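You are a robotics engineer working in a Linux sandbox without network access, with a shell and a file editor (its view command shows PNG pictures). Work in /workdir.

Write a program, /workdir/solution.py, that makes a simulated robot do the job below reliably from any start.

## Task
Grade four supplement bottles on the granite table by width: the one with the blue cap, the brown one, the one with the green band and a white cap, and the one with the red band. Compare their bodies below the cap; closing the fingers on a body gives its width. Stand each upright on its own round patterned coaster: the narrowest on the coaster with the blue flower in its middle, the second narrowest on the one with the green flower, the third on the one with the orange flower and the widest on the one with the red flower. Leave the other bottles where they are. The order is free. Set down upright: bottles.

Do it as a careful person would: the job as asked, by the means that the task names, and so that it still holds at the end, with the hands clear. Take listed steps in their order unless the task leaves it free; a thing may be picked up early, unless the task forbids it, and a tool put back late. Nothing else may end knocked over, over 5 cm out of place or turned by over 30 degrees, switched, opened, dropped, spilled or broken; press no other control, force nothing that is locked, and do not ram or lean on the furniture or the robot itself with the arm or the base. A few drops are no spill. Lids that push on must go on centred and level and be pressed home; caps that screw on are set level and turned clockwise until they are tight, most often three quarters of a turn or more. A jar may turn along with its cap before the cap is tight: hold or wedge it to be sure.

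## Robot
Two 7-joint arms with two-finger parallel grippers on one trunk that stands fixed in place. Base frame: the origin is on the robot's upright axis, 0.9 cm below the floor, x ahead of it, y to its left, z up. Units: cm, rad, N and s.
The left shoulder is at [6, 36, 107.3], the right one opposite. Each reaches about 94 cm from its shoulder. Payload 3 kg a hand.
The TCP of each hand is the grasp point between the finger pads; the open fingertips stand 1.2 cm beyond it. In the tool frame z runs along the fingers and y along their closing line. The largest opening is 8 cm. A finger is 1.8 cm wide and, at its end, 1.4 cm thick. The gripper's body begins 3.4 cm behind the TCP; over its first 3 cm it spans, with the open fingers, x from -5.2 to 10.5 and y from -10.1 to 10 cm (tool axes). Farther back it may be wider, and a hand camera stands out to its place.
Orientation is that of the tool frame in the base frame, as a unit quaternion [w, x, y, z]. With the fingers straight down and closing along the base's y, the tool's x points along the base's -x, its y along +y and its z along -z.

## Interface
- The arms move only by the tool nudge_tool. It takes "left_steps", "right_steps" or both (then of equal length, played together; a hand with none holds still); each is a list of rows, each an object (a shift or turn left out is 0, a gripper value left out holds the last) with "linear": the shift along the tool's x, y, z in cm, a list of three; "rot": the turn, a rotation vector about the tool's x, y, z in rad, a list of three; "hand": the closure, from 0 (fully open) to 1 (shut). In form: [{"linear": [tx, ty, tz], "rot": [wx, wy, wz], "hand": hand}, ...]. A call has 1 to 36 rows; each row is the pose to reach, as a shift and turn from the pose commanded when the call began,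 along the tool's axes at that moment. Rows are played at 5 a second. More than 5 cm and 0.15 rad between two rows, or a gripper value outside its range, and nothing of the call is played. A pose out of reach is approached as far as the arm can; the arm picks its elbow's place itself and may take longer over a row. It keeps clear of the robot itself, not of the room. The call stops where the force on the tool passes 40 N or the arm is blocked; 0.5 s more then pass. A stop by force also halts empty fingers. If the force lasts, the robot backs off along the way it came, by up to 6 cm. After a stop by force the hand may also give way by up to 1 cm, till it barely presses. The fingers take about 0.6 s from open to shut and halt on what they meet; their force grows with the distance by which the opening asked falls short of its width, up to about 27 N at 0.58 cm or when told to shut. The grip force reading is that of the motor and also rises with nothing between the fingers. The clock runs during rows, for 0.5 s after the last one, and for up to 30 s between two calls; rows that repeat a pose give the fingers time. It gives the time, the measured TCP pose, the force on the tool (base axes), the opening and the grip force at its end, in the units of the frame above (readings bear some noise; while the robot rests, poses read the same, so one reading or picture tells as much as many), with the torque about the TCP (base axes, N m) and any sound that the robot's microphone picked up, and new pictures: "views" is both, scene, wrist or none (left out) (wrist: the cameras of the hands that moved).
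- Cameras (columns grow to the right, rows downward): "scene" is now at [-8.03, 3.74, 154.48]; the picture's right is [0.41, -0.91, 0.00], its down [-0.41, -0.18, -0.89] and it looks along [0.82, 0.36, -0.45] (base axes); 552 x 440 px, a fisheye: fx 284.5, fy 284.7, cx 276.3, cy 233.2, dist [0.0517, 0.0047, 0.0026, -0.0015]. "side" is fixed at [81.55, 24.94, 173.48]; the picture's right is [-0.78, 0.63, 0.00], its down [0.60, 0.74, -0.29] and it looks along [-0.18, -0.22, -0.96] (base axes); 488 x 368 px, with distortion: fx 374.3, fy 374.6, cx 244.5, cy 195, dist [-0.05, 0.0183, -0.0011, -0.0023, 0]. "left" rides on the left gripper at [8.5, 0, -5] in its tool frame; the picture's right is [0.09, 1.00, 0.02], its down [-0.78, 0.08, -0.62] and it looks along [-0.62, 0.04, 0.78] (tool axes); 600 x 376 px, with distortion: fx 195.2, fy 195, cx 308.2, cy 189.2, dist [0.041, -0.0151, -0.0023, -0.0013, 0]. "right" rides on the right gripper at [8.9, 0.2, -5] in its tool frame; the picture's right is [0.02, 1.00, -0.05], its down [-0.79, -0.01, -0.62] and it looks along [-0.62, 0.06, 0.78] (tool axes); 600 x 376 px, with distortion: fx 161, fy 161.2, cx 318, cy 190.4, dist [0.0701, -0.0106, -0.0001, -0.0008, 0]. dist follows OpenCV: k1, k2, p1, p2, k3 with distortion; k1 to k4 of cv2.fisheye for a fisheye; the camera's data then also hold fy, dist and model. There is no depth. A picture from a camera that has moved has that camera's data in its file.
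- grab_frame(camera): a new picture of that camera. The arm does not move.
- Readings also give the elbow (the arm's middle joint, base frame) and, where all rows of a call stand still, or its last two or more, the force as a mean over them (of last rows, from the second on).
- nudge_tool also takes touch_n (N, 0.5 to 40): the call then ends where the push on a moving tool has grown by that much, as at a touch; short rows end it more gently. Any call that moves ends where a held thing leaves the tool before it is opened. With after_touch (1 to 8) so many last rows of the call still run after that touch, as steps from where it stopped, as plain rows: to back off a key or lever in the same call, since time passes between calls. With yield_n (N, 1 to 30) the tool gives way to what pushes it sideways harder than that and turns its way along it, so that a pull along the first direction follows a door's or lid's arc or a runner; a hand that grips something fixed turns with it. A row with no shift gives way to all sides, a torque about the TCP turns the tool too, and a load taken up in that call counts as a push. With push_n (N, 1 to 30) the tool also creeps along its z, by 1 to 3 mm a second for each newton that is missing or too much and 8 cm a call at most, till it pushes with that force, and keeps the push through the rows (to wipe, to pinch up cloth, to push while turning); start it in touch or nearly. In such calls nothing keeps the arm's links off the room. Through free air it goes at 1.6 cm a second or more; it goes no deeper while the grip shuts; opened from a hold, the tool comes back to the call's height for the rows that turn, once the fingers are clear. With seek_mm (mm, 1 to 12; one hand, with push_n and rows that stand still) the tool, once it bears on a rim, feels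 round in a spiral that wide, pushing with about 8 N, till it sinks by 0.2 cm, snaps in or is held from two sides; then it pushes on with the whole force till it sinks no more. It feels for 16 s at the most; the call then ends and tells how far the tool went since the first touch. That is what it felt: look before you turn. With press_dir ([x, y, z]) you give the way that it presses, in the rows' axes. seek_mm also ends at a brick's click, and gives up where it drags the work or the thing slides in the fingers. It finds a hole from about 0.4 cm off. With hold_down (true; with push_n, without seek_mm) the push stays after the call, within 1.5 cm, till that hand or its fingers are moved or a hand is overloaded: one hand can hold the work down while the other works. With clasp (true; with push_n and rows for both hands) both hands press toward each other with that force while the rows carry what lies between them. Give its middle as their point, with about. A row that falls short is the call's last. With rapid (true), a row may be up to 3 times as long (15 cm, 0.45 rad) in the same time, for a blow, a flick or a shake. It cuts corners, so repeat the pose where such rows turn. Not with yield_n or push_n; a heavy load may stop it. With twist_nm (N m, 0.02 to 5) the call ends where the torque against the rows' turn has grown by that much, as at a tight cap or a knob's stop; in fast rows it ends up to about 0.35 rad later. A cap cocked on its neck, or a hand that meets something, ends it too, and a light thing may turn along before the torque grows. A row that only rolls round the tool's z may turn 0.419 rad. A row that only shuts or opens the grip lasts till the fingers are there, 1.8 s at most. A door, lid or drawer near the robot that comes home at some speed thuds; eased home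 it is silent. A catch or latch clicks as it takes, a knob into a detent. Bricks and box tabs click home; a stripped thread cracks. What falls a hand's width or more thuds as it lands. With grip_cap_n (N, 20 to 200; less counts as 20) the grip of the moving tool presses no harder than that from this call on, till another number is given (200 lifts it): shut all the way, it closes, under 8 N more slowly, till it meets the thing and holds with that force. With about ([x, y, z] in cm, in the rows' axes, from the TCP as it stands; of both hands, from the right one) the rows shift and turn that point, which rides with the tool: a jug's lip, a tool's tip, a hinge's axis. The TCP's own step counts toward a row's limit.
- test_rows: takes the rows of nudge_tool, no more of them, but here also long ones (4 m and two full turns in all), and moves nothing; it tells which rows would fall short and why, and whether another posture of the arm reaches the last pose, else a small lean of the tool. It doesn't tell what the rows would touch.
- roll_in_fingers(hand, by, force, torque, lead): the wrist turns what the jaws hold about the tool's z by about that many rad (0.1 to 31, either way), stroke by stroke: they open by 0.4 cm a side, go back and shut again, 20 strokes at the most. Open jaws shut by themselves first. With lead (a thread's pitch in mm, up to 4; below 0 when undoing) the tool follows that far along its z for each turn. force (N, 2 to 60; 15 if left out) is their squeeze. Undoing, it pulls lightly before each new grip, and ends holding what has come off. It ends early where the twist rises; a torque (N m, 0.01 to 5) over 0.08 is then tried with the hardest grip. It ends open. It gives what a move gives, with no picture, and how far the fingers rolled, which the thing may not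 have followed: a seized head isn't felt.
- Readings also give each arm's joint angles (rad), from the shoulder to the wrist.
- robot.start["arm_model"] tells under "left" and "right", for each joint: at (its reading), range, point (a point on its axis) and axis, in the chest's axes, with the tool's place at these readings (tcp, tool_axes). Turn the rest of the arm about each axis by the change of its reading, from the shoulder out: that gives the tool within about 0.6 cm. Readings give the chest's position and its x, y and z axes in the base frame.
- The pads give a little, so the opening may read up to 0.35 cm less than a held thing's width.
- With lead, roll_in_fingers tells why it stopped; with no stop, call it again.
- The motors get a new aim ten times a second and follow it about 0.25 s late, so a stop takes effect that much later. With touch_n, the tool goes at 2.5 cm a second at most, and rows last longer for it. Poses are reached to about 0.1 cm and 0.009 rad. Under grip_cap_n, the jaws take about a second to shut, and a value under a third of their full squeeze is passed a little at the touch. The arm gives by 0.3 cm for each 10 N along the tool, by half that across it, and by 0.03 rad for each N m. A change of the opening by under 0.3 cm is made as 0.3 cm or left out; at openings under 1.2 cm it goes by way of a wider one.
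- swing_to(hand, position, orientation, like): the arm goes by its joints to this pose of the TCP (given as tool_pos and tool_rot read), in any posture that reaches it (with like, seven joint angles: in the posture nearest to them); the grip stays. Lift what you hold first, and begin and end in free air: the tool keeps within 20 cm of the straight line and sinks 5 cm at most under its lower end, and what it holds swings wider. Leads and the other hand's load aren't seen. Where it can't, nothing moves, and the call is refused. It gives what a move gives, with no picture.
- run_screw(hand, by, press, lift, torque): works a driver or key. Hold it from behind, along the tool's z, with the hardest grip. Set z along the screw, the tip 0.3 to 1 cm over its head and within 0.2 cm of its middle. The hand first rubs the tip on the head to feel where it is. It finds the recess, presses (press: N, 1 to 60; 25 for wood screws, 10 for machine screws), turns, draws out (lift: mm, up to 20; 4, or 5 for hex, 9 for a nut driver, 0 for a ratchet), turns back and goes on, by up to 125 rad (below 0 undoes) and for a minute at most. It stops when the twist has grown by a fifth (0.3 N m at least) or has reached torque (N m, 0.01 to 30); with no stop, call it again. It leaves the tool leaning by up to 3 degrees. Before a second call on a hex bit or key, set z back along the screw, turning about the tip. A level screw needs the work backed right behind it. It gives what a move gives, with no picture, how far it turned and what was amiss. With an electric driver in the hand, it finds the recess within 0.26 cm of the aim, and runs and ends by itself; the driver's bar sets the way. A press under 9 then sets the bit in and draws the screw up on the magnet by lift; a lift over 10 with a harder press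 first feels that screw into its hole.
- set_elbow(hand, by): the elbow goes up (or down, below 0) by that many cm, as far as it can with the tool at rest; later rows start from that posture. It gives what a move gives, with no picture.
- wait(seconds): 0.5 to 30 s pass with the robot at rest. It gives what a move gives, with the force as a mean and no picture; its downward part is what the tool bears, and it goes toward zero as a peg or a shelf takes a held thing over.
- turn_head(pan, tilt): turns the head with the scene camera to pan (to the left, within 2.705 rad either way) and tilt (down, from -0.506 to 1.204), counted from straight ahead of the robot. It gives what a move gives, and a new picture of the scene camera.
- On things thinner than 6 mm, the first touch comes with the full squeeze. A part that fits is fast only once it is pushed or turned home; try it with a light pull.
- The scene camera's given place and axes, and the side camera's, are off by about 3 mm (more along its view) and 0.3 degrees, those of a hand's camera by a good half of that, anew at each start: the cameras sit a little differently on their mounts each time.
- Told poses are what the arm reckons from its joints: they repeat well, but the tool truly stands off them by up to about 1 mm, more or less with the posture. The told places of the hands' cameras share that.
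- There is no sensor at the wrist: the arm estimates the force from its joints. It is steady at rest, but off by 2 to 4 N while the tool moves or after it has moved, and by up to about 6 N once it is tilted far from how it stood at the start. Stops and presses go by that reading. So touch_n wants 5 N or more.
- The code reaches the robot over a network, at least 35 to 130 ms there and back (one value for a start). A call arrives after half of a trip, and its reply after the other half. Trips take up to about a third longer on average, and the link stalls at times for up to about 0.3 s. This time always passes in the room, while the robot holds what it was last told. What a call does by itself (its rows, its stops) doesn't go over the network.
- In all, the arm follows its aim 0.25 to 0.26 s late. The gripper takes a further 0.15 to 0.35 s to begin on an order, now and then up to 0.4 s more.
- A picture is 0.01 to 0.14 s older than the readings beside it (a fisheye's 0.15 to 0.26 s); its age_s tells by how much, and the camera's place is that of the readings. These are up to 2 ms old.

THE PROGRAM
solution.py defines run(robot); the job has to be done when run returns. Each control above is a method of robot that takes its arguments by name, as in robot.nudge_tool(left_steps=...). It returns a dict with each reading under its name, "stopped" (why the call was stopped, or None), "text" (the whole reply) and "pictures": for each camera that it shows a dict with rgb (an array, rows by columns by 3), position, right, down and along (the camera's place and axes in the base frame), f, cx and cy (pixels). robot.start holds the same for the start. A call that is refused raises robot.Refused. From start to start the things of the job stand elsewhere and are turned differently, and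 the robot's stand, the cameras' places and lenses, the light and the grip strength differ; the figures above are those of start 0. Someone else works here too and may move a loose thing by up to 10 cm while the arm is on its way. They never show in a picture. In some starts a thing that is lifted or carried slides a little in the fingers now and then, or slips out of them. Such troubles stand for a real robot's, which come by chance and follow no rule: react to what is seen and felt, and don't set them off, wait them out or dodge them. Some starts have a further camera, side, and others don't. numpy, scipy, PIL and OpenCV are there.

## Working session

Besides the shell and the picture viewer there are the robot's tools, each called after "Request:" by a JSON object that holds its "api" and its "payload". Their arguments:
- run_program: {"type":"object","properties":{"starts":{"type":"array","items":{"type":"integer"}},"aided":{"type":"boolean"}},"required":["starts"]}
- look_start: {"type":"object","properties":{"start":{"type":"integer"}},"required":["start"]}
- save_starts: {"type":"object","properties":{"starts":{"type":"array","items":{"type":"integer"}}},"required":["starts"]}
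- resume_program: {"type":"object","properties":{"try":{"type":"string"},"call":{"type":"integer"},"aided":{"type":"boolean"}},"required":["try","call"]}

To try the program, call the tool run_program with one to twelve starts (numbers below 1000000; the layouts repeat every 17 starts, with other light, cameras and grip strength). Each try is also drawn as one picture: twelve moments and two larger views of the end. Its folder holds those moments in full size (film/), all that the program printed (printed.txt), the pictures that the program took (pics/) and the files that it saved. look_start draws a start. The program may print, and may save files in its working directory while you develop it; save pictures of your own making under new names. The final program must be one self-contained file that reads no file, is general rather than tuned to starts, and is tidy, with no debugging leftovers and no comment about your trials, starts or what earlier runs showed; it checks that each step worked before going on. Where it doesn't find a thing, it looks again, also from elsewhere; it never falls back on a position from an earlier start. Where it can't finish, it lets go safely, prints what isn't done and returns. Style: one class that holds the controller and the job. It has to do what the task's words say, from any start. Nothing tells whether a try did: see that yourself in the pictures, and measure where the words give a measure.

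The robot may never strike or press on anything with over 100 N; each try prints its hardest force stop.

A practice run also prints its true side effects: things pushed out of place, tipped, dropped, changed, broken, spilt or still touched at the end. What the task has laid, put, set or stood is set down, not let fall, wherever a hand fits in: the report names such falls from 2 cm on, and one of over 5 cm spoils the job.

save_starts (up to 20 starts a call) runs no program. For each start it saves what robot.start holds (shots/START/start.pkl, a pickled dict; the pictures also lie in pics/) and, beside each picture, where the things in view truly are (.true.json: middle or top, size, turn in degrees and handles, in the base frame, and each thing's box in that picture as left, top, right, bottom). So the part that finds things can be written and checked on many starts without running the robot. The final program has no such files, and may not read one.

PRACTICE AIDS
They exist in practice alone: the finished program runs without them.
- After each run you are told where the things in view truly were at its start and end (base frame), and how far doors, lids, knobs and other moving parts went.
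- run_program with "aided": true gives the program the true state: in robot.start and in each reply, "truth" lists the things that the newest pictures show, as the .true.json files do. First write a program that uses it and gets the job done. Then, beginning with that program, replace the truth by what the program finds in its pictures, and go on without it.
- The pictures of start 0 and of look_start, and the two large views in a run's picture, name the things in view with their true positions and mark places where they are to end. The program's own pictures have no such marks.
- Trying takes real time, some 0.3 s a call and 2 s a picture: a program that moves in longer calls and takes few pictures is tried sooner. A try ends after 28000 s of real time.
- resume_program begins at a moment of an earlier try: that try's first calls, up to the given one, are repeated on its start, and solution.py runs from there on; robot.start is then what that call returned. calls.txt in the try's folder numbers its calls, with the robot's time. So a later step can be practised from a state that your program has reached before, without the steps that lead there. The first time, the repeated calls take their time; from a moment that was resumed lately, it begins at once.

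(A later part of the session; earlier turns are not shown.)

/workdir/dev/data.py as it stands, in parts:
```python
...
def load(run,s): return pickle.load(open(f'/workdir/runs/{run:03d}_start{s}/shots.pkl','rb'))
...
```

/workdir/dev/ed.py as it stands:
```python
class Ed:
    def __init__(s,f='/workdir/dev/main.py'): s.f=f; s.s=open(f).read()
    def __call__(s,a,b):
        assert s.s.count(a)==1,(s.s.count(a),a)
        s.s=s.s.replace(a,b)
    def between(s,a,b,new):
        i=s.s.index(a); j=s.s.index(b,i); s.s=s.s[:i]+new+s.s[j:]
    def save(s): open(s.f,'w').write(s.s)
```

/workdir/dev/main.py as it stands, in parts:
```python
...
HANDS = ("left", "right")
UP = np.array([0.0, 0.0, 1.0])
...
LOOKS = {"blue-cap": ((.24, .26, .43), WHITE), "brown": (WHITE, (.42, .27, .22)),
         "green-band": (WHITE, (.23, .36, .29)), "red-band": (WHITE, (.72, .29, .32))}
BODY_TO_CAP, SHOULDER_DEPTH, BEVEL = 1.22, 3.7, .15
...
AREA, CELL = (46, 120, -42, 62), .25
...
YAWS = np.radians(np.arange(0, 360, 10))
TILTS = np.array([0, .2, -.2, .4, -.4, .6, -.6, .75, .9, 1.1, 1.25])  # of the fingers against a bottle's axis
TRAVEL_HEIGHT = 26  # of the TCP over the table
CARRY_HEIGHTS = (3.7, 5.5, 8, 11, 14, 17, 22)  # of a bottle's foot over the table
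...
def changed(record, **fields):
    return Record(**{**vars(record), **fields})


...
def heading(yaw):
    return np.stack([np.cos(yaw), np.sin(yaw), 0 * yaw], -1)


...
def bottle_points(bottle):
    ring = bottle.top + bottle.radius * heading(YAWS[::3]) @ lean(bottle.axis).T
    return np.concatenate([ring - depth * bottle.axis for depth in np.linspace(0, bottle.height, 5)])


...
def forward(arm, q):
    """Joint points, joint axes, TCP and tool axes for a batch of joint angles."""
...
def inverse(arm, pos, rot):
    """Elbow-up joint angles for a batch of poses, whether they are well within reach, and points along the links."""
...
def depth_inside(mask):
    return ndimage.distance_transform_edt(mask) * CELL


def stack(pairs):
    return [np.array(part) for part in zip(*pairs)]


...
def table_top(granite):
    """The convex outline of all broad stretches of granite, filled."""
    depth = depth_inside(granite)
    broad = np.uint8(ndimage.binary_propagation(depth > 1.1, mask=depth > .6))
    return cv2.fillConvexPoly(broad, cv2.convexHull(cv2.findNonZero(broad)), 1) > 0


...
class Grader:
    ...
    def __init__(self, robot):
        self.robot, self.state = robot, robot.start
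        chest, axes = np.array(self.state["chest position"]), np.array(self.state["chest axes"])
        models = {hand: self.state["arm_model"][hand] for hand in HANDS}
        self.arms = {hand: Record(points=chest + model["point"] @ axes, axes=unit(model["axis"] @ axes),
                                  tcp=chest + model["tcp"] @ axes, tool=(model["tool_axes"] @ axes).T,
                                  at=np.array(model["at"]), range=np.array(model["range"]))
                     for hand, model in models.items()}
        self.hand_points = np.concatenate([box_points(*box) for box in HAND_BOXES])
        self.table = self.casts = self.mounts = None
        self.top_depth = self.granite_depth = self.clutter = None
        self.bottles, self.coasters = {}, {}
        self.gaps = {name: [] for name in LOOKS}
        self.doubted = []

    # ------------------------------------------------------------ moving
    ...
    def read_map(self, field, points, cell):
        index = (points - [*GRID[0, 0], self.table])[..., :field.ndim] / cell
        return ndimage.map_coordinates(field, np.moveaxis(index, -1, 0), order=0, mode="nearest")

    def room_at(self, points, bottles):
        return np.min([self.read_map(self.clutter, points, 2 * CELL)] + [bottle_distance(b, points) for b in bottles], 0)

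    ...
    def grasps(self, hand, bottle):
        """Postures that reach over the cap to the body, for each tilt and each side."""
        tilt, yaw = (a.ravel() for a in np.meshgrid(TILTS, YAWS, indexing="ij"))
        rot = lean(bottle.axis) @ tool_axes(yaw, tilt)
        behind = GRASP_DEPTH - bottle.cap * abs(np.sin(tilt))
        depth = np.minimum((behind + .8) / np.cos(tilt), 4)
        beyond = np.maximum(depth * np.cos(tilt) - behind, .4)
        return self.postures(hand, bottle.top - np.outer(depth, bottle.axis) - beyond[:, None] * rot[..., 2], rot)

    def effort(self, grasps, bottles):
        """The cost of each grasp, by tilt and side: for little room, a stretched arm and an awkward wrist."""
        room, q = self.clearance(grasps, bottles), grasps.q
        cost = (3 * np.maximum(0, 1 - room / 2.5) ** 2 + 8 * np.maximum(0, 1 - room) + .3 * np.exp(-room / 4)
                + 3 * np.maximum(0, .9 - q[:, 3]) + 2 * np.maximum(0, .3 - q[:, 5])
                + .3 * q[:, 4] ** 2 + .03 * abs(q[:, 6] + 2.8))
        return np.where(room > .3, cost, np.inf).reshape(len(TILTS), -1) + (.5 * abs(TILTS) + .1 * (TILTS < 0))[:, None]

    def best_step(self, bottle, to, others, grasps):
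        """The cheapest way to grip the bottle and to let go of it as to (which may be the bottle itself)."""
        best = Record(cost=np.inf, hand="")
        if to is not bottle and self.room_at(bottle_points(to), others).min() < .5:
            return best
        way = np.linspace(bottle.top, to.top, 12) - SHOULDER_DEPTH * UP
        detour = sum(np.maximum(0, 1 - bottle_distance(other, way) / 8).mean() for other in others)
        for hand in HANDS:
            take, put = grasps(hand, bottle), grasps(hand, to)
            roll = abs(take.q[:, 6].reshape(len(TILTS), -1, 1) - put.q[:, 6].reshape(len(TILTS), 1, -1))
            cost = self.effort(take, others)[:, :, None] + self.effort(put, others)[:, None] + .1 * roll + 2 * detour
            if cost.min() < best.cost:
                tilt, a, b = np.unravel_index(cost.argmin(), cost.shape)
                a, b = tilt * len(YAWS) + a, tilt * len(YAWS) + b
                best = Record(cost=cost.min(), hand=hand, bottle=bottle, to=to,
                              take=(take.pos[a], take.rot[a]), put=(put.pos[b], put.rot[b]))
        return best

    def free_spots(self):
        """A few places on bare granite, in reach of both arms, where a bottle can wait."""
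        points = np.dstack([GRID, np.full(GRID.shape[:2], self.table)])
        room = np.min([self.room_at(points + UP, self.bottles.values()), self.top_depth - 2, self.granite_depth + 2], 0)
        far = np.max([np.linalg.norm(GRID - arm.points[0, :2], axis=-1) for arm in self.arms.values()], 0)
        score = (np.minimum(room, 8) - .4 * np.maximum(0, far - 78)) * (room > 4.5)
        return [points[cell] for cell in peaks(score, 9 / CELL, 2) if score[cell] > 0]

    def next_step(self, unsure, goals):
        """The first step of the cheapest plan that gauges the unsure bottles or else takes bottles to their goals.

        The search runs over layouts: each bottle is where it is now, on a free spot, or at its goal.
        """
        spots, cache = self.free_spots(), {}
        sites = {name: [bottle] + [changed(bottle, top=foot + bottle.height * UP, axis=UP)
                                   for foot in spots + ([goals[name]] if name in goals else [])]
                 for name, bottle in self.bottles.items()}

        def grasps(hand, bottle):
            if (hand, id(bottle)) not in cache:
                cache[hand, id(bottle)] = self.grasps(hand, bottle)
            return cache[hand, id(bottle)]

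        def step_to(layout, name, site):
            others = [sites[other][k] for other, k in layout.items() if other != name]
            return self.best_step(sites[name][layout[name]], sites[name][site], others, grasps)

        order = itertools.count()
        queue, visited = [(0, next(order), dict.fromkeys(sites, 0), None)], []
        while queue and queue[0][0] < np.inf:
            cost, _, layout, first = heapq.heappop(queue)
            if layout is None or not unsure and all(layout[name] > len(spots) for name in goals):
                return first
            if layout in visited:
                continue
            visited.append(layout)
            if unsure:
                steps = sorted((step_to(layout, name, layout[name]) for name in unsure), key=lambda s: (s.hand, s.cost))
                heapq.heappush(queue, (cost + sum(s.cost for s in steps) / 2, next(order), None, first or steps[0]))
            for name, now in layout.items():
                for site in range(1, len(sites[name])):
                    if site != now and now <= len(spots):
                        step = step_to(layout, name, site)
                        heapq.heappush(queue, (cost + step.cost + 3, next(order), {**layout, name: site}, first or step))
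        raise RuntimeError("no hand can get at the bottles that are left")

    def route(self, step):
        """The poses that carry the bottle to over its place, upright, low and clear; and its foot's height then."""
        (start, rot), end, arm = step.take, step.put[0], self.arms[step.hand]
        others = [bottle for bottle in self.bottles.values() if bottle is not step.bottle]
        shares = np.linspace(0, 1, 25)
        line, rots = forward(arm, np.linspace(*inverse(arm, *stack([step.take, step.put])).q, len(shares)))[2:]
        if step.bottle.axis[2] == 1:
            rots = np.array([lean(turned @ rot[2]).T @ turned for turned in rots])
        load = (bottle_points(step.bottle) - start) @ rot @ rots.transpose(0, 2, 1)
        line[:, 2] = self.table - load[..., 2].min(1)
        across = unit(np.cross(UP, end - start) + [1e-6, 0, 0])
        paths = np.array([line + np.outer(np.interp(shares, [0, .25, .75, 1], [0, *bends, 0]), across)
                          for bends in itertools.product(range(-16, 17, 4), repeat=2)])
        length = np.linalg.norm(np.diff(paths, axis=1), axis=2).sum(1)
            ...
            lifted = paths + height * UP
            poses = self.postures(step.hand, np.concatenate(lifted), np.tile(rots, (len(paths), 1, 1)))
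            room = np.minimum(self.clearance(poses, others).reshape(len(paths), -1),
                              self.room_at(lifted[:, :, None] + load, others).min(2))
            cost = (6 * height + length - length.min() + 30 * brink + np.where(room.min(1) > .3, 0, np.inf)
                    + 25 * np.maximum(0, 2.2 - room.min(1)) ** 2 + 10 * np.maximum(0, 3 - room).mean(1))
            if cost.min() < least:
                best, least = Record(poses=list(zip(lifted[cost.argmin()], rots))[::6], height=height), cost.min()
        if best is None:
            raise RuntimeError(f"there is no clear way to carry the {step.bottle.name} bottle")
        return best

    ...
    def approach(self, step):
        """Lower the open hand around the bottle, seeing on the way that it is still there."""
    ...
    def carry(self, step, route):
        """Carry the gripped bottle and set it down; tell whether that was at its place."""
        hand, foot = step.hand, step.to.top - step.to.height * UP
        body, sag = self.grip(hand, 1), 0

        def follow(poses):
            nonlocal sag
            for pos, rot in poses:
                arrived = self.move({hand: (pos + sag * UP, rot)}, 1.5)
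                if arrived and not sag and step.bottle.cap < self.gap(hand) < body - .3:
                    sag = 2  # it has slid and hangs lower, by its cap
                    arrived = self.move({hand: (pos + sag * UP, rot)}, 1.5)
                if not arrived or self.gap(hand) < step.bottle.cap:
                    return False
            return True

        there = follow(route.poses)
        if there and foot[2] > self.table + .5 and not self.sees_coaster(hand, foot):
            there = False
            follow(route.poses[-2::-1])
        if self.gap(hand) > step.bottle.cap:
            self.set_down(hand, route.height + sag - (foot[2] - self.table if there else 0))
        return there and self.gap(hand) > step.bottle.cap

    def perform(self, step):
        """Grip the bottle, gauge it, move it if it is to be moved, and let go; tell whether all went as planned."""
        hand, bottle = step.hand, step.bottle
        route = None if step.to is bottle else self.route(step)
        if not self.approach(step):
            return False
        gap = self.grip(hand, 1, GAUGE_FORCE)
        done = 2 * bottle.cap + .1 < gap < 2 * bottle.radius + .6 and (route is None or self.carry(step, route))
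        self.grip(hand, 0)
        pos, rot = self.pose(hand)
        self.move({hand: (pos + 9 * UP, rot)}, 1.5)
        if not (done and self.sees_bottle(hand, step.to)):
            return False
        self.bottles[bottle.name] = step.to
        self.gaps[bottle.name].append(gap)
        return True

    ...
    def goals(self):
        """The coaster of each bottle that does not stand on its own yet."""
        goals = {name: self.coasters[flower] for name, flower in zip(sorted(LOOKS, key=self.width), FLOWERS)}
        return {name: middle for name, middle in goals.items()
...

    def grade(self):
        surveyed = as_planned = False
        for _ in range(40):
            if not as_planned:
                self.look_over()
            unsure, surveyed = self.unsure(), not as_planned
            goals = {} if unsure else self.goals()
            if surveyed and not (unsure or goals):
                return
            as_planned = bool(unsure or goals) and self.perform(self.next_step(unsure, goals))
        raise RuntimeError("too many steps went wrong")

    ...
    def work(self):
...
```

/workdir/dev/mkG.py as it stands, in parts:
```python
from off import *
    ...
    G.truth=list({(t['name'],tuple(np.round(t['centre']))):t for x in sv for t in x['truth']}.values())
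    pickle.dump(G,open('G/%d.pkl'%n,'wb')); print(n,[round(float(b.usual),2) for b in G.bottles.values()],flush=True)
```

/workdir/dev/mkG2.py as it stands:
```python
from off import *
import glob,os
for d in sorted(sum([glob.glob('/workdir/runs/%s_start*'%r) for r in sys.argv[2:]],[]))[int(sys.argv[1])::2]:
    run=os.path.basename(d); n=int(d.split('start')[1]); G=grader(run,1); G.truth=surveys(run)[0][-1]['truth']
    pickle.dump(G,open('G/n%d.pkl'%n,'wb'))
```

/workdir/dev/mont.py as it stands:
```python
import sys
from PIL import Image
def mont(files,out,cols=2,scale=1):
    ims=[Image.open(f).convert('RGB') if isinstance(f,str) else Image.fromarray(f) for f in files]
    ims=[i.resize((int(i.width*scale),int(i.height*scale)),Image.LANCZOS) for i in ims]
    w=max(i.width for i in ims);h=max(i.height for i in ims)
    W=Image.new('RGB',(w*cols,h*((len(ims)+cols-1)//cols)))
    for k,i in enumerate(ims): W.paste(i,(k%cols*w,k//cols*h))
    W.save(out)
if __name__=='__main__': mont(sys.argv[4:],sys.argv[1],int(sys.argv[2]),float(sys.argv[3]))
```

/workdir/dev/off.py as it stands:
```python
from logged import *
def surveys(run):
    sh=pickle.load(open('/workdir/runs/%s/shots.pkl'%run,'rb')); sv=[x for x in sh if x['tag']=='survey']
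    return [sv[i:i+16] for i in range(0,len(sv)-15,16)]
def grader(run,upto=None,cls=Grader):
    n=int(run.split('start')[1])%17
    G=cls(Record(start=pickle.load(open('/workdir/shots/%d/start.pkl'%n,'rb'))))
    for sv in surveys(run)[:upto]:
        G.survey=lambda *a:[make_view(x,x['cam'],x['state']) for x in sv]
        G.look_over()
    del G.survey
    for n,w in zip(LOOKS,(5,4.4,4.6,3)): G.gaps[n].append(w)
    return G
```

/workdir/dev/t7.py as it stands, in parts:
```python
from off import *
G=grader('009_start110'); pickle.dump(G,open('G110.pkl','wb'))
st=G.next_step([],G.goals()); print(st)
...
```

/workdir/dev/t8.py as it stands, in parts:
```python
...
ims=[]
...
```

View /tmp/a.png

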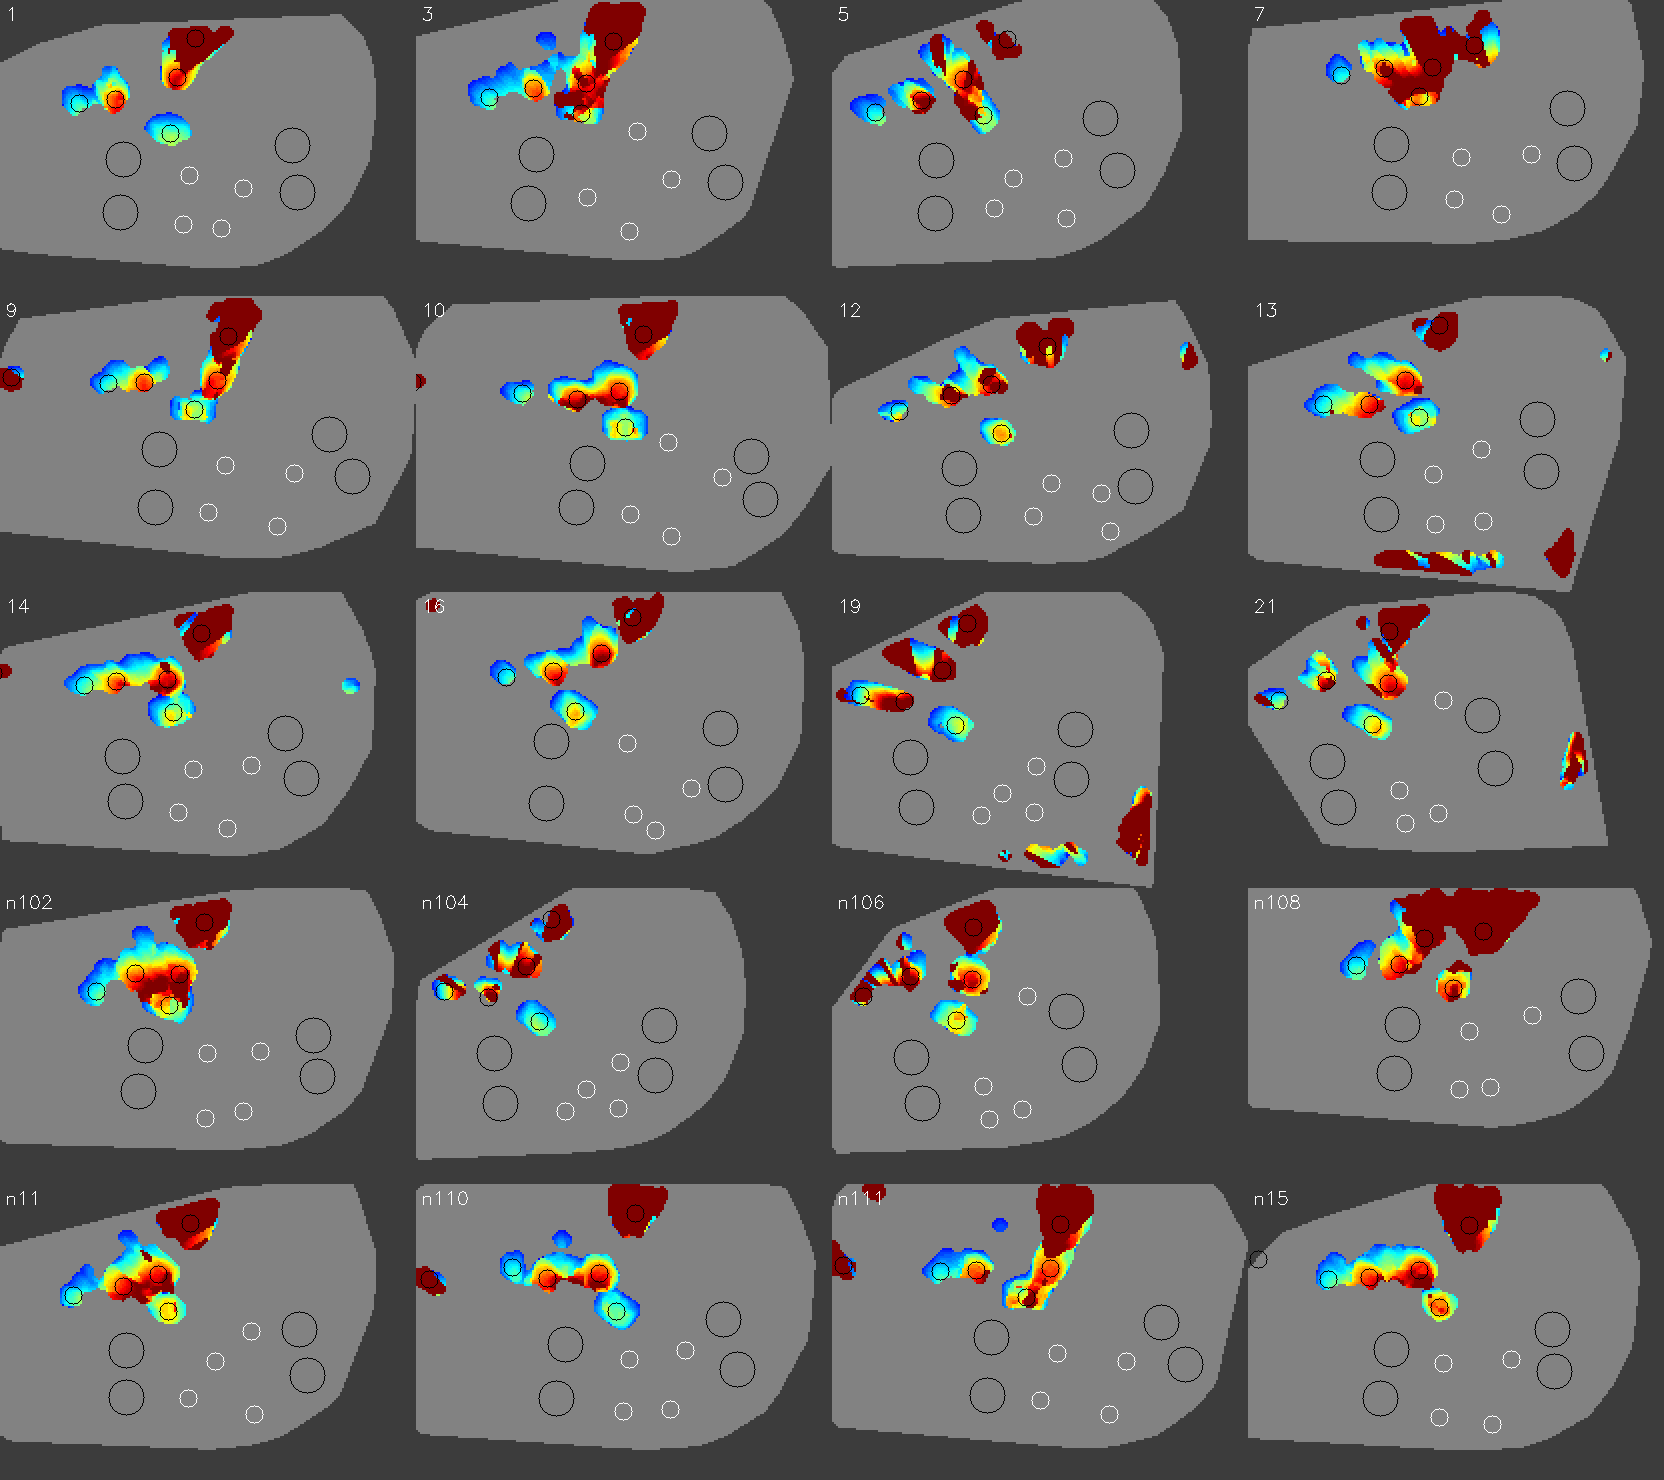

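```bash
cd /workdir/dev; cat > t10.py <<'E'
from off import *
import glob
for f in sorted(glob.glob('G/*.pkl')):
    G=pickle.load(open(f,'rb')); d=G.granite_depth; L,n=ndimage.label(d>.6)
    o=[];oo=[]
    c=G.coasters['orange']
    for k in range(1,n+1):
        m=L==k; p=GRID[m].mean(0); a=m.sum()*CELL**2
        (oo if (p[0]<c[0]-10 and p[1]<c[1]-5) or p[0]<52 else o).append((round(a),round(d[m].max(),1)))
    print(f,' '.join('%d/%.1f'%x for x in sorted(o)[::-1][:7]),'| FALSE',' '.join('%d/%.1f'%x for x in sorted(oo)[::-1][:3]))
E
python t10.py
```

```text
G/0.pkl 1621/8.3 284/8.2 52/3.6 15/2.1 12/2.0 12/1.6 9/1.8 | FALSE 
G/1.pkl 1757/6.4 164/5.5 18/2.2 13/2.0 12/2.0 8/1.8 7/1.8 | FALSE 0/0.7
G/10.pkl 1650/8.9 816/8.4 32/2.8 27/3.0 12/2.0 12/2.0 12/1.9 | FALSE 
G/11.pkl 1637/8.4 177/7.8 42/1.9 38/3.0 29/2.7 22/2.3 13/2.1 | FALSE 1/0.9 0/0.8
G/12.pkl 1565/8.6 103/4.4 83/3.2 39/2.2 20/2.2 16/1.8 15/2.1 | FALSE 1/0.9 0/0.8
G/13.pkl 1594/7.9 180/6.7 52/2.5 35/2.2 15/1.6 13/2.0 13/2.0 | FALSE 4/2.0 0/0.7 0/0.7
G/14.pkl 1882/6.9 35/3.4 16/2.4 15/2.0 10/1.9 10/1.9 7/1.9 | FALSE 1/0.9 1/0.9
G/15.pkl 2290/7.5 50/2.7 29/2.8 12/2.0 11/1.8 8/1.8 7/1.8 | FALSE 6/1.5 4/1.5 0/0.7
G/16.pkl 1748/9.8 426/7.7 48/2.8 32/2.5 28/2.8 13/2.0 8/1.8 | FALSE 0/0.9 0/0.8
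G/19.pkl 1960/9.7 13/1.9 12/2.0 12/1.7 8/1.8 5/1.7 4/1.3 | FALSE 2/1.1 1/1.0
G/2.pkl 1892/9.5 13/2.3 7/1.8 7/1.7 2/1.1 1/1.0 1/1.0 | FALSE 
G/21.pkl 1807/7.6 30/2.7 19/2.0 4/1.5 4/1.5 4/1.5 3/1.1 | FALSE 2/1.2 0/0.8 0/0.7
G/3.pkl 1508/7.2 141/6.0 18/2.0 11/2.4 11/2.0 10/1.8 9/1.5 | FALSE 0/0.7
G/4.pkl 1767/6.9 19/3.0 10/1.8 7/1.6 3/1.5 2/1.1 1/1.0 | FALSE 1/0.9
G/5.pkl 1741/7.8 41/2.3 12/2.0 7/1.7 3/1.2 2/1.2 2/1.2 | FALSE 1/1.0 1/0.8 0/0.7
G/6.pkl 1449/7.8 317/7.1 110/4.8 27/2.4 10/1.8 10/1.8 6/1.5 | FALSE 0/0.9 0/0.9 0/0.8
G/7.pkl 1797/8.9 92/4.3 12/1.8 10/1.8 7/1.6 4/1.5 2/1.3 | FALSE 
G/8.pkl 2526/7.5 19/2.6 13/2.0 12/2.1 12/2.0 7/1.8 7/1.8 | FALSE 0/0.7
G/9.pkl 2227/7.6 60/4.5 31/2.8 12/2.0 12/2.0 9/1.5 8/1.8 | FALSE 
G/n102.pkl 1608/8.1 310/7.8 48/3.7 44/2.6 18/1.6 9/1.8 9/1.8 | FALSE 1/0.9
G/n104.pkl 2068/11.2 20/2.3 9/1.8 7/1.7 2/1.3 2/1.2 2/1.1 | FALSE 
G/n106.pkl 1807/7.1 13/1.9 10/1.8 2/1.1 1/1.0 1/1.0 0/0.8 | FALSE 1/0.9 0/0.8 0/0.8
G/n108.pkl 1457/7.7 407/7.5 40/2.7 11/1.7 10/1.8 9/1.7 8/1.6 | FALSE 0/0.8 0/0.8 0/0.8
G/n11.pkl 1556/7.8 174/6.1 36/1.9 31/2.9 24/2.4 12/2.1 11/1.5 | FALSE 1/0.9 0/0.7
G/n110.pkl 2118/6.8 49/3.0 14/1.5 9/1.8 9/1.8 7/1.7 7/1.6 | FALSE 1/1.0 0/0.7
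G/n111.pkl 2166/7.6 24/2.5 9/1.7 7/1.8 7/1.6 6/1.8 6/1.5 | FALSE 0/0.7
G/n15.pkl 2246/7.6 12/1.8 8/1.6 8/1.6 7/1.8 4/1.5 4/1.2 | FALSE 1/0.9
```

```bash
cd /workdir/dev; python - <<'E'
from ed import Ed
r=Ed()
r.between('def table_top(granite):','def colour_cast','''def table_top(granite):
    """The cells within the convex outline of all large stretches of granite, or beyond it as seen from the robot."""
    labels = ndimage.label(depth_inside(granite) > .6)[0]
    large = np.uint8((labels > 0) & (np.bincount(labels.ravel())[labels] * CELL ** 2 > 16))
    return np.maximum.accumulate(cv2.fillConvexPoly(large, cv2.convexHull(cv2.findNonZero(large)), 1)) > 0


''')
r.save()
E
export OMP_NUM_THREADS=1 OPENBLAS_NUM_THREADS=1; (python mkG.py 0; python mkG2.py 0 007 009) >/dev/null & (python mkG.py 1; python mkG2.py 1 007 009) > /dev/null; wait
python t8.py; python -c "
from PIL import Image
i=Image.open('/tmp/a.png'); i.resize((i.width*2//3,i.height*2//3)).save('/tmp/a.png')"
cat > t11.py <<'E'
from off import *
rng=np.random.default_rng(int(sys.argv[1])); N=int(sys.argv[2])
for n in range(int(sys.argv[1])%2,17,2):
  o=[]
  for k in range(N):
    G=pickle.load(open('G/%d.pkl'%n,'rb')); G.failed=[]
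    name='green-band' if k%2==0 else rng.choice(list(LOOKS)); b=G.bottles[name]
    for m,g in G.goals().items():
        if m!=name and k%4>=2 and rng.random()<.6: G.bottles[m]=changed(G.bottles[m],top=g+G.bottles[m].height*UP)
    oth=[x for m,x in G.bottles.items() if m!=name]
    while 1:
        yaw=rng.uniform(0,6.28); ax=heading(np.array(yaw)); mid=np.r_[b.top[:2],G.table+b.radius]+heading(np.array(rng.uniform(0,6.28)))*rng.uniform(0,13)
        L=changed(b,top=mid+ax*b.height/2,axis=ax)
        if G.room_at(bottle_points(L),oth).min()>.3 and G.read_map(G.top_depth,mid[None],CELL)[0]>3 and min(np.linalg.norm(bottle_points(L)[:,:2]-c[:2],axis=1).min() for c in G.coasters.values())>4: break
    G.bottles[name]=L; tr=[]
    try:
        for _ in range(8):
            st=G.next_step([],G.goals()); tr.append(st.bottle.name[:2]+st.hand[0].upper())
            r=G.route(st); G.bottles[st.bottle.name]=st.to
            if st.bottle is L: tr.append('t%.2f c%.1f h%g'%(np.arccos(-st.take[1][:,2]@L.axis),st.cost,r.height)); break
    except RuntimeError as e: tr.append('FAIL '+str(e)[:14])
    print(n,name[:3],mid[:2].round(),'yaw%d'%np.degrees(yaw),*tr,flush=True)
E
timeout 380 python t11.py 0 4 > /tmp/l0 & timeout 380 python t11.py 1 4 > /tmp/l1; wait; cat /tmp/l0 /tmp/l1
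```

```text
0 gre [78. 11.] yaw229 brL reL blR grL t0.60 c2.1 h3.7
0 blu [67. -7.] yaw262 blR t0.60 c2.4 h8
0 gre [78.  8.] yaw12 FAIL no hand can ge
0 blu [81. -3.] yaw152 reL blR t0.60 c2.6 h5.5
2 gre [59. 18.] yaw241 blL reL brL grL t0.60 c2.3 h3.7
2 red [78. 18.] yaw358 FAIL no hand can ge
2 gre [59. 30.] yaw336 reL brL grL t0.60 c2.3 h3.7
2 bro [67.  9.] yaw140 brL t1.25 c3.3 h8
4 gre [61. 24.] yaw21 reL brL blL grL t1.10 c2.5 h3.7
4 red [71. 25.] yaw286 brL blL reL t0.60 c7.3 h8
4 gre [59. 31.] yaw208 grR t1.10 c2.7 h3.7
4 bro [71. 12.] yaw158 brL t1.25 c3.4 h8
6 gre [77. 15.] yaw335 FAIL no hand can ge
6 red [81.  2.] yaw348 FAIL no hand can ge
6 gre [78.  2.] yaw349 FAIL no hand can ge
6 red [69.  8.] yaw332 blR reL t1.25 c5.5 h3.7
8 gre [64. -2.] yaw159 reL brL grR t0.60 c2.5 h3.7
8 red [76.  2.] yaw5 FAIL no hand can ge
8 gre [60.  3.] yaw23 reL blR grL t0.60 c2.0 h3.7
8 gre [66. -4.] yaw86 reL grL t0.60 c2.4 h3.7
10 gre [68.  2.] yaw199 reL brL blR grL t0.60 c2.5 h3.7
10 bro [87. -9.] yaw148 blR grR reL brR t1.25 c4.9 h5.5
10 gre [66.  7.] yaw213 reL grL t0.60 c2.5 h3.7
10 bro [74.  4.] yaw296 grR brR t1.25 c9.2 h3.7
12 gre [64. 12.] yaw3 blR reL brL grL t1.10 c2.8 h3.7
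12 bro [62. -8.] yaw45 blR reL brL t1.10 c3.4 h11
12 gre [65.  8.] yaw351 grL t1.10 c2.7 h3.7
12 gre [57. 22.] yaw183 blR brL grR t1.25 c2.9 h3.7
14 gre [69.  3.] yaw292 brL blR grR t1.10 c2.7 h3.7
14 gre [77. 11.] yaw269 blR grR t0.60 c5.3 h3.7
14 gre [73. 12.] yaw202 blR brL grR t1.10 c2.7 h3.7
14 red [61.  5.] yaw353 reL t1.25 c6.3 h3.7
16 gre [90.  8.] yaw278 FAIL no hand can ge
16 red [64.  8.] yaw63 reL t0.60 c6.5 h11
16 gre [71. 11.] yaw314 reL grR t1.25 c3.4 h3.7
16 bro [71. -1.] yaw65 reL grL brL t0.60 c2.7 h5.5
1 gre [78. 14.] yaw184 brL blR reL grR t0.60 c2.9 h3.7
1 red [62.  6.] yaw147 blR grL brL reL t1.25 c6.7 h3.7
1 gre [74. 20.] yaw283 FAIL no hand can ge
1 red [63.  3.] yaw94 reL t0.60 c7.9 h3.7
3 gre [83. 18.] yaw174 blR grL t1.10 c3.4 h11
3 blu [75.  0.] yaw194 blR t1.25 c3.0 h3.7
3 gre [72. 11.] yaw224 grL t0.60 c2.5 h3.7
3 gre [78. 22.] yaw165 brL grL t1.25 c3.4 h8
5 gre [63.  1.] yaw306 brL reL blR grR t0.60 c2.4 h3.7
5 bro [66. 16.] yaw183 blR grR reL brL t1.25 c3.8 h5.5
5 gre [69. 13.] yaw283 blR brL grR t0.60 c2.5 h3.7
5 red [72. 17.] yaw309 FAIL no hand can ge
7 gre [75. -1.] yaw98 reL brL grL t1.10 c2.4 h3.7
7 bro [80. 11.] yaw300 FAIL no hand can ge
7 gre [66. -2.] yaw152 brL blR reL grR t0.60 c2.6 h3.7
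7 gre [65. -4.] yaw318 brL reL blR grR t0.60 c2.2 h3.7
9 gre [63. -9.] yaw22 brL reL blR grR t1.10 c2.8 h3.7
9 blu [ 75. -14.] yaw113 brL reL grR blR t0.60 c2.2 h3.7
9 gre [69. -2.] yaw151 grR t0.60 c2.5 h3.7
9 bro [71.  4.] yaw155 blR grR brL t1.25 c3.3 h3.7
11 gre [72. 14.] yaw291 blR grR t0.60 c4.6 h8
11 red [66. 18.] yaw358 grR reL t1.25 c4.9 h3.7
11 gre [79. 12.] yaw251 blR grR t0.60 c2.7 h3.7
11 blu [79.  0.] yaw131 brL blR t0.60 c2.5 h3.7
13 gre [65.  7.] yaw39 reL brL blR grL t0.60 c1.8 h3.7
13 blu [89. -1.] yaw214 brL reL blR t0.60 c2.9 h3.7
13 gre [68.  8.] yaw76 grL t1.10 c2.9 h3.7
13 bro [75. 13.] yaw44 FAIL no hand can ge
15 gre [71. 12.] yaw249 blR reL brL grL t0.60 c1.9 h3.7
15 blu [71.  2.] yaw272 blR t0.60 c2.5 h3.7
15 gre [62. 14.] yaw6 grL t1.10 c2.8 h3.7
15 bro [60.  1.] yaw75 grL brL t0.60 c2.9 h3.7
```

View /tmp/a.png

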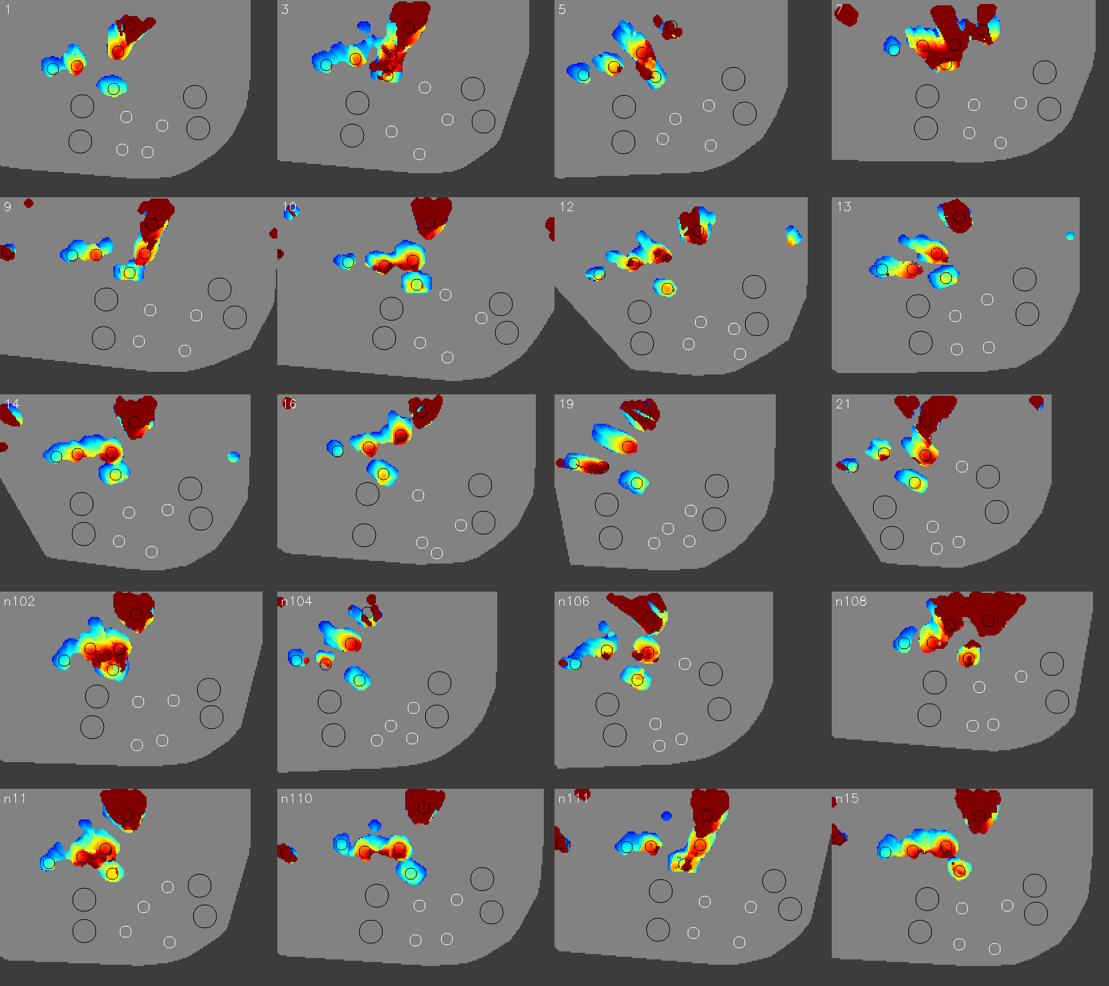

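```bash
cd /workdir/dev; python - <<'E'
from ed import Ed
r=Ed()
r('''TILTS = np.array([0, .2, -.2, .4, -.4, .6, -.6, .75, .9, 1.1, 1.25])  # of the fingers against a bottle's axis
''','''TILTS = np.array([0, .2, -.2, .4, -.4, .6, -.6, .75, .9, 1.1, 1.25, 1.57, -1.57, -1.95])  # against a bottle's axis
''')
r('''        depth = np.minimum((behind + .8) / np.cos(tilt), 4)
''','''        depth = np.minimum((behind + .8) / np.cos(tilt).clip(.1), 4)
''')
r.between('''    def next_step(self, unsure, goals):''','''        def grasps(hand, bottle):''','''    def sites(self, bottle, spots, goal):
        """The bottle where it is, on each free spot, and last at its goal. A fallen one may also be laid nearer."""
        laid = [changed(bottle, top=spot + [-bottle.height / 2, 0, bottle.radius], axis=heading(np.pi))
                for spot in spots if bottle.axis[2] < .5]
        stood = [changed(bottle, top=foot + bottle.height * UP, axis=UP) for foot in spots + [goal] if foot is not None]
        return [bottle] + laid + stood

    def next_step(self, unsure, goals):
        """The first step of the cheapest plan that gauges the unsure bottles or else takes bottles to their goals.

        The search runs over layouts, which give for each bottle the number of its site.
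        """
        spots, cache = self.free_spots(), {}
        sites = {name: self.sites(bottle, spots, goals.get(name)) for name, bottle in self.bottles.items()}
        home = {name: len(sites[name]) - 1 for name in goals}

''')
r("all(layout[name] > len(spots) for name in goals)","home.items() <= layout.items()")
r("if site != now and now <= len(spots):","if now not in (site, home.get(name)):")
r('''        hand, foot = step.hand, step.to.top - step.to.height * UP
''','''        hand, foot = step.hand, np.r_[step.to.top[:2], bottle_points(step.to)[:, 2].min()]
''')
r('''        self.doubted = []
''','''        self.doubted, self.failed = [], []
''')
r('''        """The cost of each grasp, by tilt and side: for little room, a stretched arm and an awkward wrist."""''',
'''        """The cost of each grasp, by tilt and side: for little room, an awkward posture, and one that has failed."""''')
r('''                + .3 * q[:, 4] ** 2 + .03 * abs(q[:, 6] + 2.8))
''','''                + .3 * q[:, 4] ** 2 + .03 * abs(q[:, 6] + 2.8)
                + sum(.3 * np.exp(-((q - failed) ** 2).sum(1) / .4 ** 2) for failed in self.failed))
''')
r('''                best = Record(cost=cost.min(), hand=hand, bottle=bottle, to=to,
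''','''                best = Record(cost=cost.min(), hand=hand, bottle=bottle, to=to, joints=[take.q[a], put.q[b]],
''')
r('''        (start, rot), end, arm = step.take, step.put[0], self.arms[step.hand]
''','''        (start, rot), end = step.take, step.put[0]
''')
r("forward(arm, np.linspace(*inverse(arm, *stack([step.take, step.put])).q, len(shares)))[2:]","forward(self.arms[step.hand], np.linspace(*step.joints, len(shares)))[2:]")
r('''        if best is None:
            raise RuntimeError(f"there is no clear way to carry the {step.bottle.name} bottle")
''','')
r('''"""The poses that carry the bottle to over its place, upright, low and clear; and its foot's height then."""''','''"""The poses that carry the bottle low and clear to over its place, and its height on the way; or None."""''')
r('''        route = None if step.to is bottle else self.route(step)
        if not self.approach(step):
''','''        route = None if step.to is bottle else self.route(step)
        if not ((route or step.to is bottle) and self.approach(step)):
''')
r('''            as_planned = bool(unsure or goals) and self.perform(self.next_step(unsure, goals))
''','''            step = (unsure or goals) and self.next_step(unsure, goals)
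            as_planned = step and self.perform(step)
            if step and not as_planned:
                self.failed += step.joints
''')
r.save()
r=Ed('t11.py')
r("if st.bottle is L: tr.append('t%.2f c%.1f h%g'%(np.arccos(-st.take[1][:,2]@L.axis),st.cost,r.height)); break","""if r is None: raise RuntimeError('noroute')
            if st.bottle.name==name:
                tr.append('t%.2f c%.1f h%g'%(np.arccos(-st.take[1][:,2]@st.bottle.axis),st.cost,r.height))
                if st.to.axis[2]==1: tr.append(str(st.joints[1][3:6])); break""")
r.save()
E
cat > t12.py <<'E'
from off import *
G=pickle.load(open('G110.pkl','rb')); G.failed=[]
b=G.bottles['green-band']; to=changed(b,top=G.coasters['orange']+b.height*UP,axis=UP); oth=[x for x in G.bottles.values() if x is not b]
for h in HANDS:
    for x in (b,to):
        g=G.grasps(h,x); e=G.effort(g,oth); print(h,e.min(1)); print('   ',g.ok.reshape(len(TILTS),-1).sum(1))
E
python t12.py
export OMP_NUM_THREADS=1 OPENBLAS_NUM_THREADS=1; timeout 520 python t11.py 0 4 > /tmp/l0 & timeout 520 python t11.py 1 4 > /tmp/l1; wait; cat /tmp/l0 /tmp/l1 | wc -l; cat /tmp/l0 /tmp/l1 | grep -E "FAIL|t1.57|t1.95|t1.25"
```

```text
left [ inf  inf  inf  inf  inf  inf 1.85  inf  inf 1.35 1.35 1.25 1.44 2.55]
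    [ 0  0  0  4  9  5 13  7  6  6  6  7  7  4]
left [ inf  inf  inf 0.41 0.58 0.38 0.58 0.73 1.02 1.39 1.69  inf  inf  inf]
    [ 0  0  0  4  7  6 10  7  8  6  3  0  0  0]
right [ inf  inf  inf  inf  inf  inf  inf  inf  inf 1.28 1.3  1.23 1.41 2.87]
    [ 0  0  0  0  0  0  0  0  0  7  9 12 23 21]
right [0.11 0.23 0.33 0.41 0.48 0.71 0.79 0.86 1.01 1.22 1.32 4.72  inf  inf]
    [29 31 28 32 26 24 14 22 16 12 11  8  4  2]
68
0 gre [78.  8.] yaw12 blR reL grL t1.57 c2.9 h3.7 grR t0.60 c2.6 h3.7 [1.79 1.02 0.6 ]
2 red [78. 18.] yaw358 brL blL grL reL t1.57 c4.0 h3.7 reL t1.25 c3.6 h3.7 [ 1.73 -1.2   1.43]
2 bro [67.  9.] yaw140 brL t1.25 c3.3 h8 [1.13 1.21 1.5 ]
4 bro [71. 12.] yaw158 brL t1.25 c3.4 h8 [0.9  1.1  1.67]
6 gre [77. 15.] yaw335 reL grL t1.57 c3.3 h3.7 brL blR grR t1.25 c2.6 h3.7 [0.92 1.16 1.6 ]
6 red [81.  2.] yaw348 brL blR grR reL t1.95 c7.1 h3.7 reL t1.25 c3.7 h3.7 [1.45 1.27 1.4 ]
6 gre [78.  2.] yaw349 brL grR t1.57 c7.6 h8 [1.05 1.49 1.66]
6 red [69.  8.] yaw332 blR reL t1.25 c5.5 h3.7 [ 1.48 -1.3   1.38]
8 red [76.  2.] yaw5 brL blR grR reL t1.57 c5.6 h3.7 reR t0.60 c3.4 h3.7 [1.   0.38 0.37]
10 bro [87. -9.] yaw148 blR grR reL brR t1.25 c4.9 h5.5 [ 1.06 -1.07  1.67]
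10 bro [74.  4.] yaw296 grR brR t1.25 c9.2 h3.7 [ 0.97 -0.75  1.98]
12 gre [57. 22.] yaw183 blR brL grR t1.25 c2.9 h3.7 [ 0.95 -1.06  1.71]
14 red [61.  5.] yaw353 reL t1.25 c6.3 h3.7 [ 1.68 -1.21  1.43]
16 gre [90.  8.] yaw278 FAIL no hand can ge
16 gre [71. 11.] yaw314 reL grR t1.25 c3.4 h3.7 [ 1.07 -1.07  1.67]
1 red [62.  6.] yaw147 blR grL brL reL t1.25 c6.7 h3.7 [ 1.72 -1.23  1.41]
1 gre [74. 20.] yaw283 FAIL no hand can ge
3 blu [75.  0.] yaw194 blR t1.25 c3.0 h3.7 [ 0.94 -1.52  1.06]
3 gre [78. 22.] yaw165 brL grL t1.25 c3.4 h8 [ 0.99 -1.68  0.89]
5 bro [66. 16.] yaw183 blR grR reL brL t1.25 c3.8 h5.5 [1.19 1.28 1.42]
5 red [72. 17.] yaw309 blR reL t1.57 c3.9 h3.7 reL t1.25 c3.4 h3.7 [1.65 1.14 1.48]
7 bro [80. 11.] yaw300 blR reL grR brL t1.57 c2.8 h3.7 brL t0.60 c2.8 h3.7 [1.49 0.9  0.4 ]
9 bro [71.  4.] yaw155 blR grR brL t1.25 c3.3 h3.7 [0.96 1.27 1.44]
11 red [66. 18.] yaw358 grR reL t1.25 c4.9 h3.7 [ 0.9  -0.74  2.02]
13 bro [75. 13.] yaw44 reL blR brL t1.57 c6.8 h8 [1.22 1.55 1.59]
```

```bash
cd /workdir/dev; python - <<'E'
from ed import Ed
r=Ed()
r('''TILTS = np.array([0, .2, -.2, .4, -.4, .6, -.6, .75, .9, 1.1, 1.25, 1.57, -1.57, -1.95])  # against a bottle's axis
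''','''TILTS = np.array([0, .2, -.2, .4, -.4, .6, -.6, .75, -.75, 1.1, 1.25, 1.57, -1.57, 1.95])  # against a bottle's axis
''')
r.save()
E
sed -n '130,142p' ../runs/009_start110/calls.txt | cut -c1-150
cat > resume.py <<'E'
from off import *
class Resumed(Logged):
    """Development only: begins with what an earlier try had learnt."""
    def load(s,f):
        G=pickle.load(open(f,'rb'))
        for k in('table','casts','mounts','bottles','coasters','gaps'): setattr(s,k,getattr(G,k))
class Proxy:
    def __init__(s,robot,n):
        s._r=robot; s.start=dict(robot.start); s.start.setdefault('arm_model',pickle.load(open('/workdir/shots/%d/start.pkl'%(n%17),'rb'))['arm_model'])
    def __getattr__(s,k): return getattr(s._r,k)
E
cp ../solution.py stub_logged.py
cat > ../solution.py <<'E'
import sys; sys.path.insert(0,'/workdir/dev')
from resume import *
def run(robot):
    g=Resumed(Proxy(robot,110)); g.load('/workdir/dev/G/n110.pkl')
    try: g.work()
    finally: g.save()
E
```

```text
130 220.9 s nudge_tool
131 221.0 s grab_frame
132 223.5 s nudge_tool
133 226.8 s swing_to
134 229.7 s swing_to
135 231.1 s nudge_tool
136 231.2 s grab_frame
137 233.4 s nudge_tool
138 237.4 s swing_to
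139 243.2 s swing_to
140 243.3 s grab_frame
141 243.4 s grab_frame
142 245.3 s nudge_tool
```

Request:
{"api": "resume_program", "payload": {"try": "009_start110", "call": 137, "aided": true}}

```text
start 110: the program ran to its end; ended at 353 s after 71 calls; force stops 0; side effects: none; picture: runs/010_start110/film.png
truly, at the start (base frame, cm): biotin bottle middle [76.2, 8.6, 79.5], turned -166.0 degrees; tile coaster middle [66.4, 26.8, 76.3], turned 65.0 degrees; fish oil bottle middle [63.0, 10.0, 80.3], turned 164.0 degrees; tile coaster middle [79.9, 24.5, 76.3], turned -2.0 degrees; magnesium bottle middle [63.7, -1.7, 80.2], turned 169.0 degrees; tile coaster middle [73.6, -18.4, 76.3], turned -57.0 degrees; zinc bottle middle [78.4, -5.3, 81.5], turned -132.0 degrees; tile coaster middle [86.2, -15.0, 76.3], turned 159.0 degrees; laminated placemat middle [90.1, -16.8, 75.7], turned -1.0 degrees; laminated placemat middle [75.4, 42.9, 75.7], turned -92.0 degrees
truly, at the end (base frame, cm): biotin bottle middle [66.7, 26.8, 80.6], turned -146.0 degrees; tile coaster middle [66.5, 26.8, 76.3], turned 65.0 degrees; fish oil bottle middle [79.8, 24.5, 81.4], turned 173.0 degrees; tile coaster middle [79.9, 24.5, 76.3], turned -2.0 degrees; magnesium bottle middle [73.5, -18.7, 81.3], turned 114.0 degrees; tile coaster middle [73.6, -18.4, 76.3], turned -57.0 degrees; zinc bottle middle [86.1, -15.0, 82.2], turned -141.0 degrees; tile coaster middle [86.2, -15.0, 76.3], turned 159.0 degrees; laminated placemat middle [75.4, 42.9, 75.7], turned -92.0 degrees; paper napkin middle [77.8, 42.2, 75.9], its own corners [[83.7, 52.7, 75.9], [67.3, 48.0, 75.9], [72.0, 31.7, 75.9], [88.3, 36.3, 75.9]], 100% lying open; lozenge box middle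 [88.2, 11.9, 77.7], turned 147.0 degrees; laminated placemat middle [90.1, -16.8, 75.7], turned -1.0 degrees; calcium bottle middle [96.4, 29.0, 81.8], turned 168.0 degrees; vitamin c bottle middle [97.5, 16.2, 81.8], turned -173.0 degrees
The red-band bottle, 3.00 cm in the fingers, stands on the blue flower.
The brown bottle, 4.40 cm in the fingers, stands on the green flower.
The green-band bottle, 4.58 cm in the fingers, stands on the orange flower.
The blue-cap bottle, 5.00 cm in the fingers, stands on the red flower.
```

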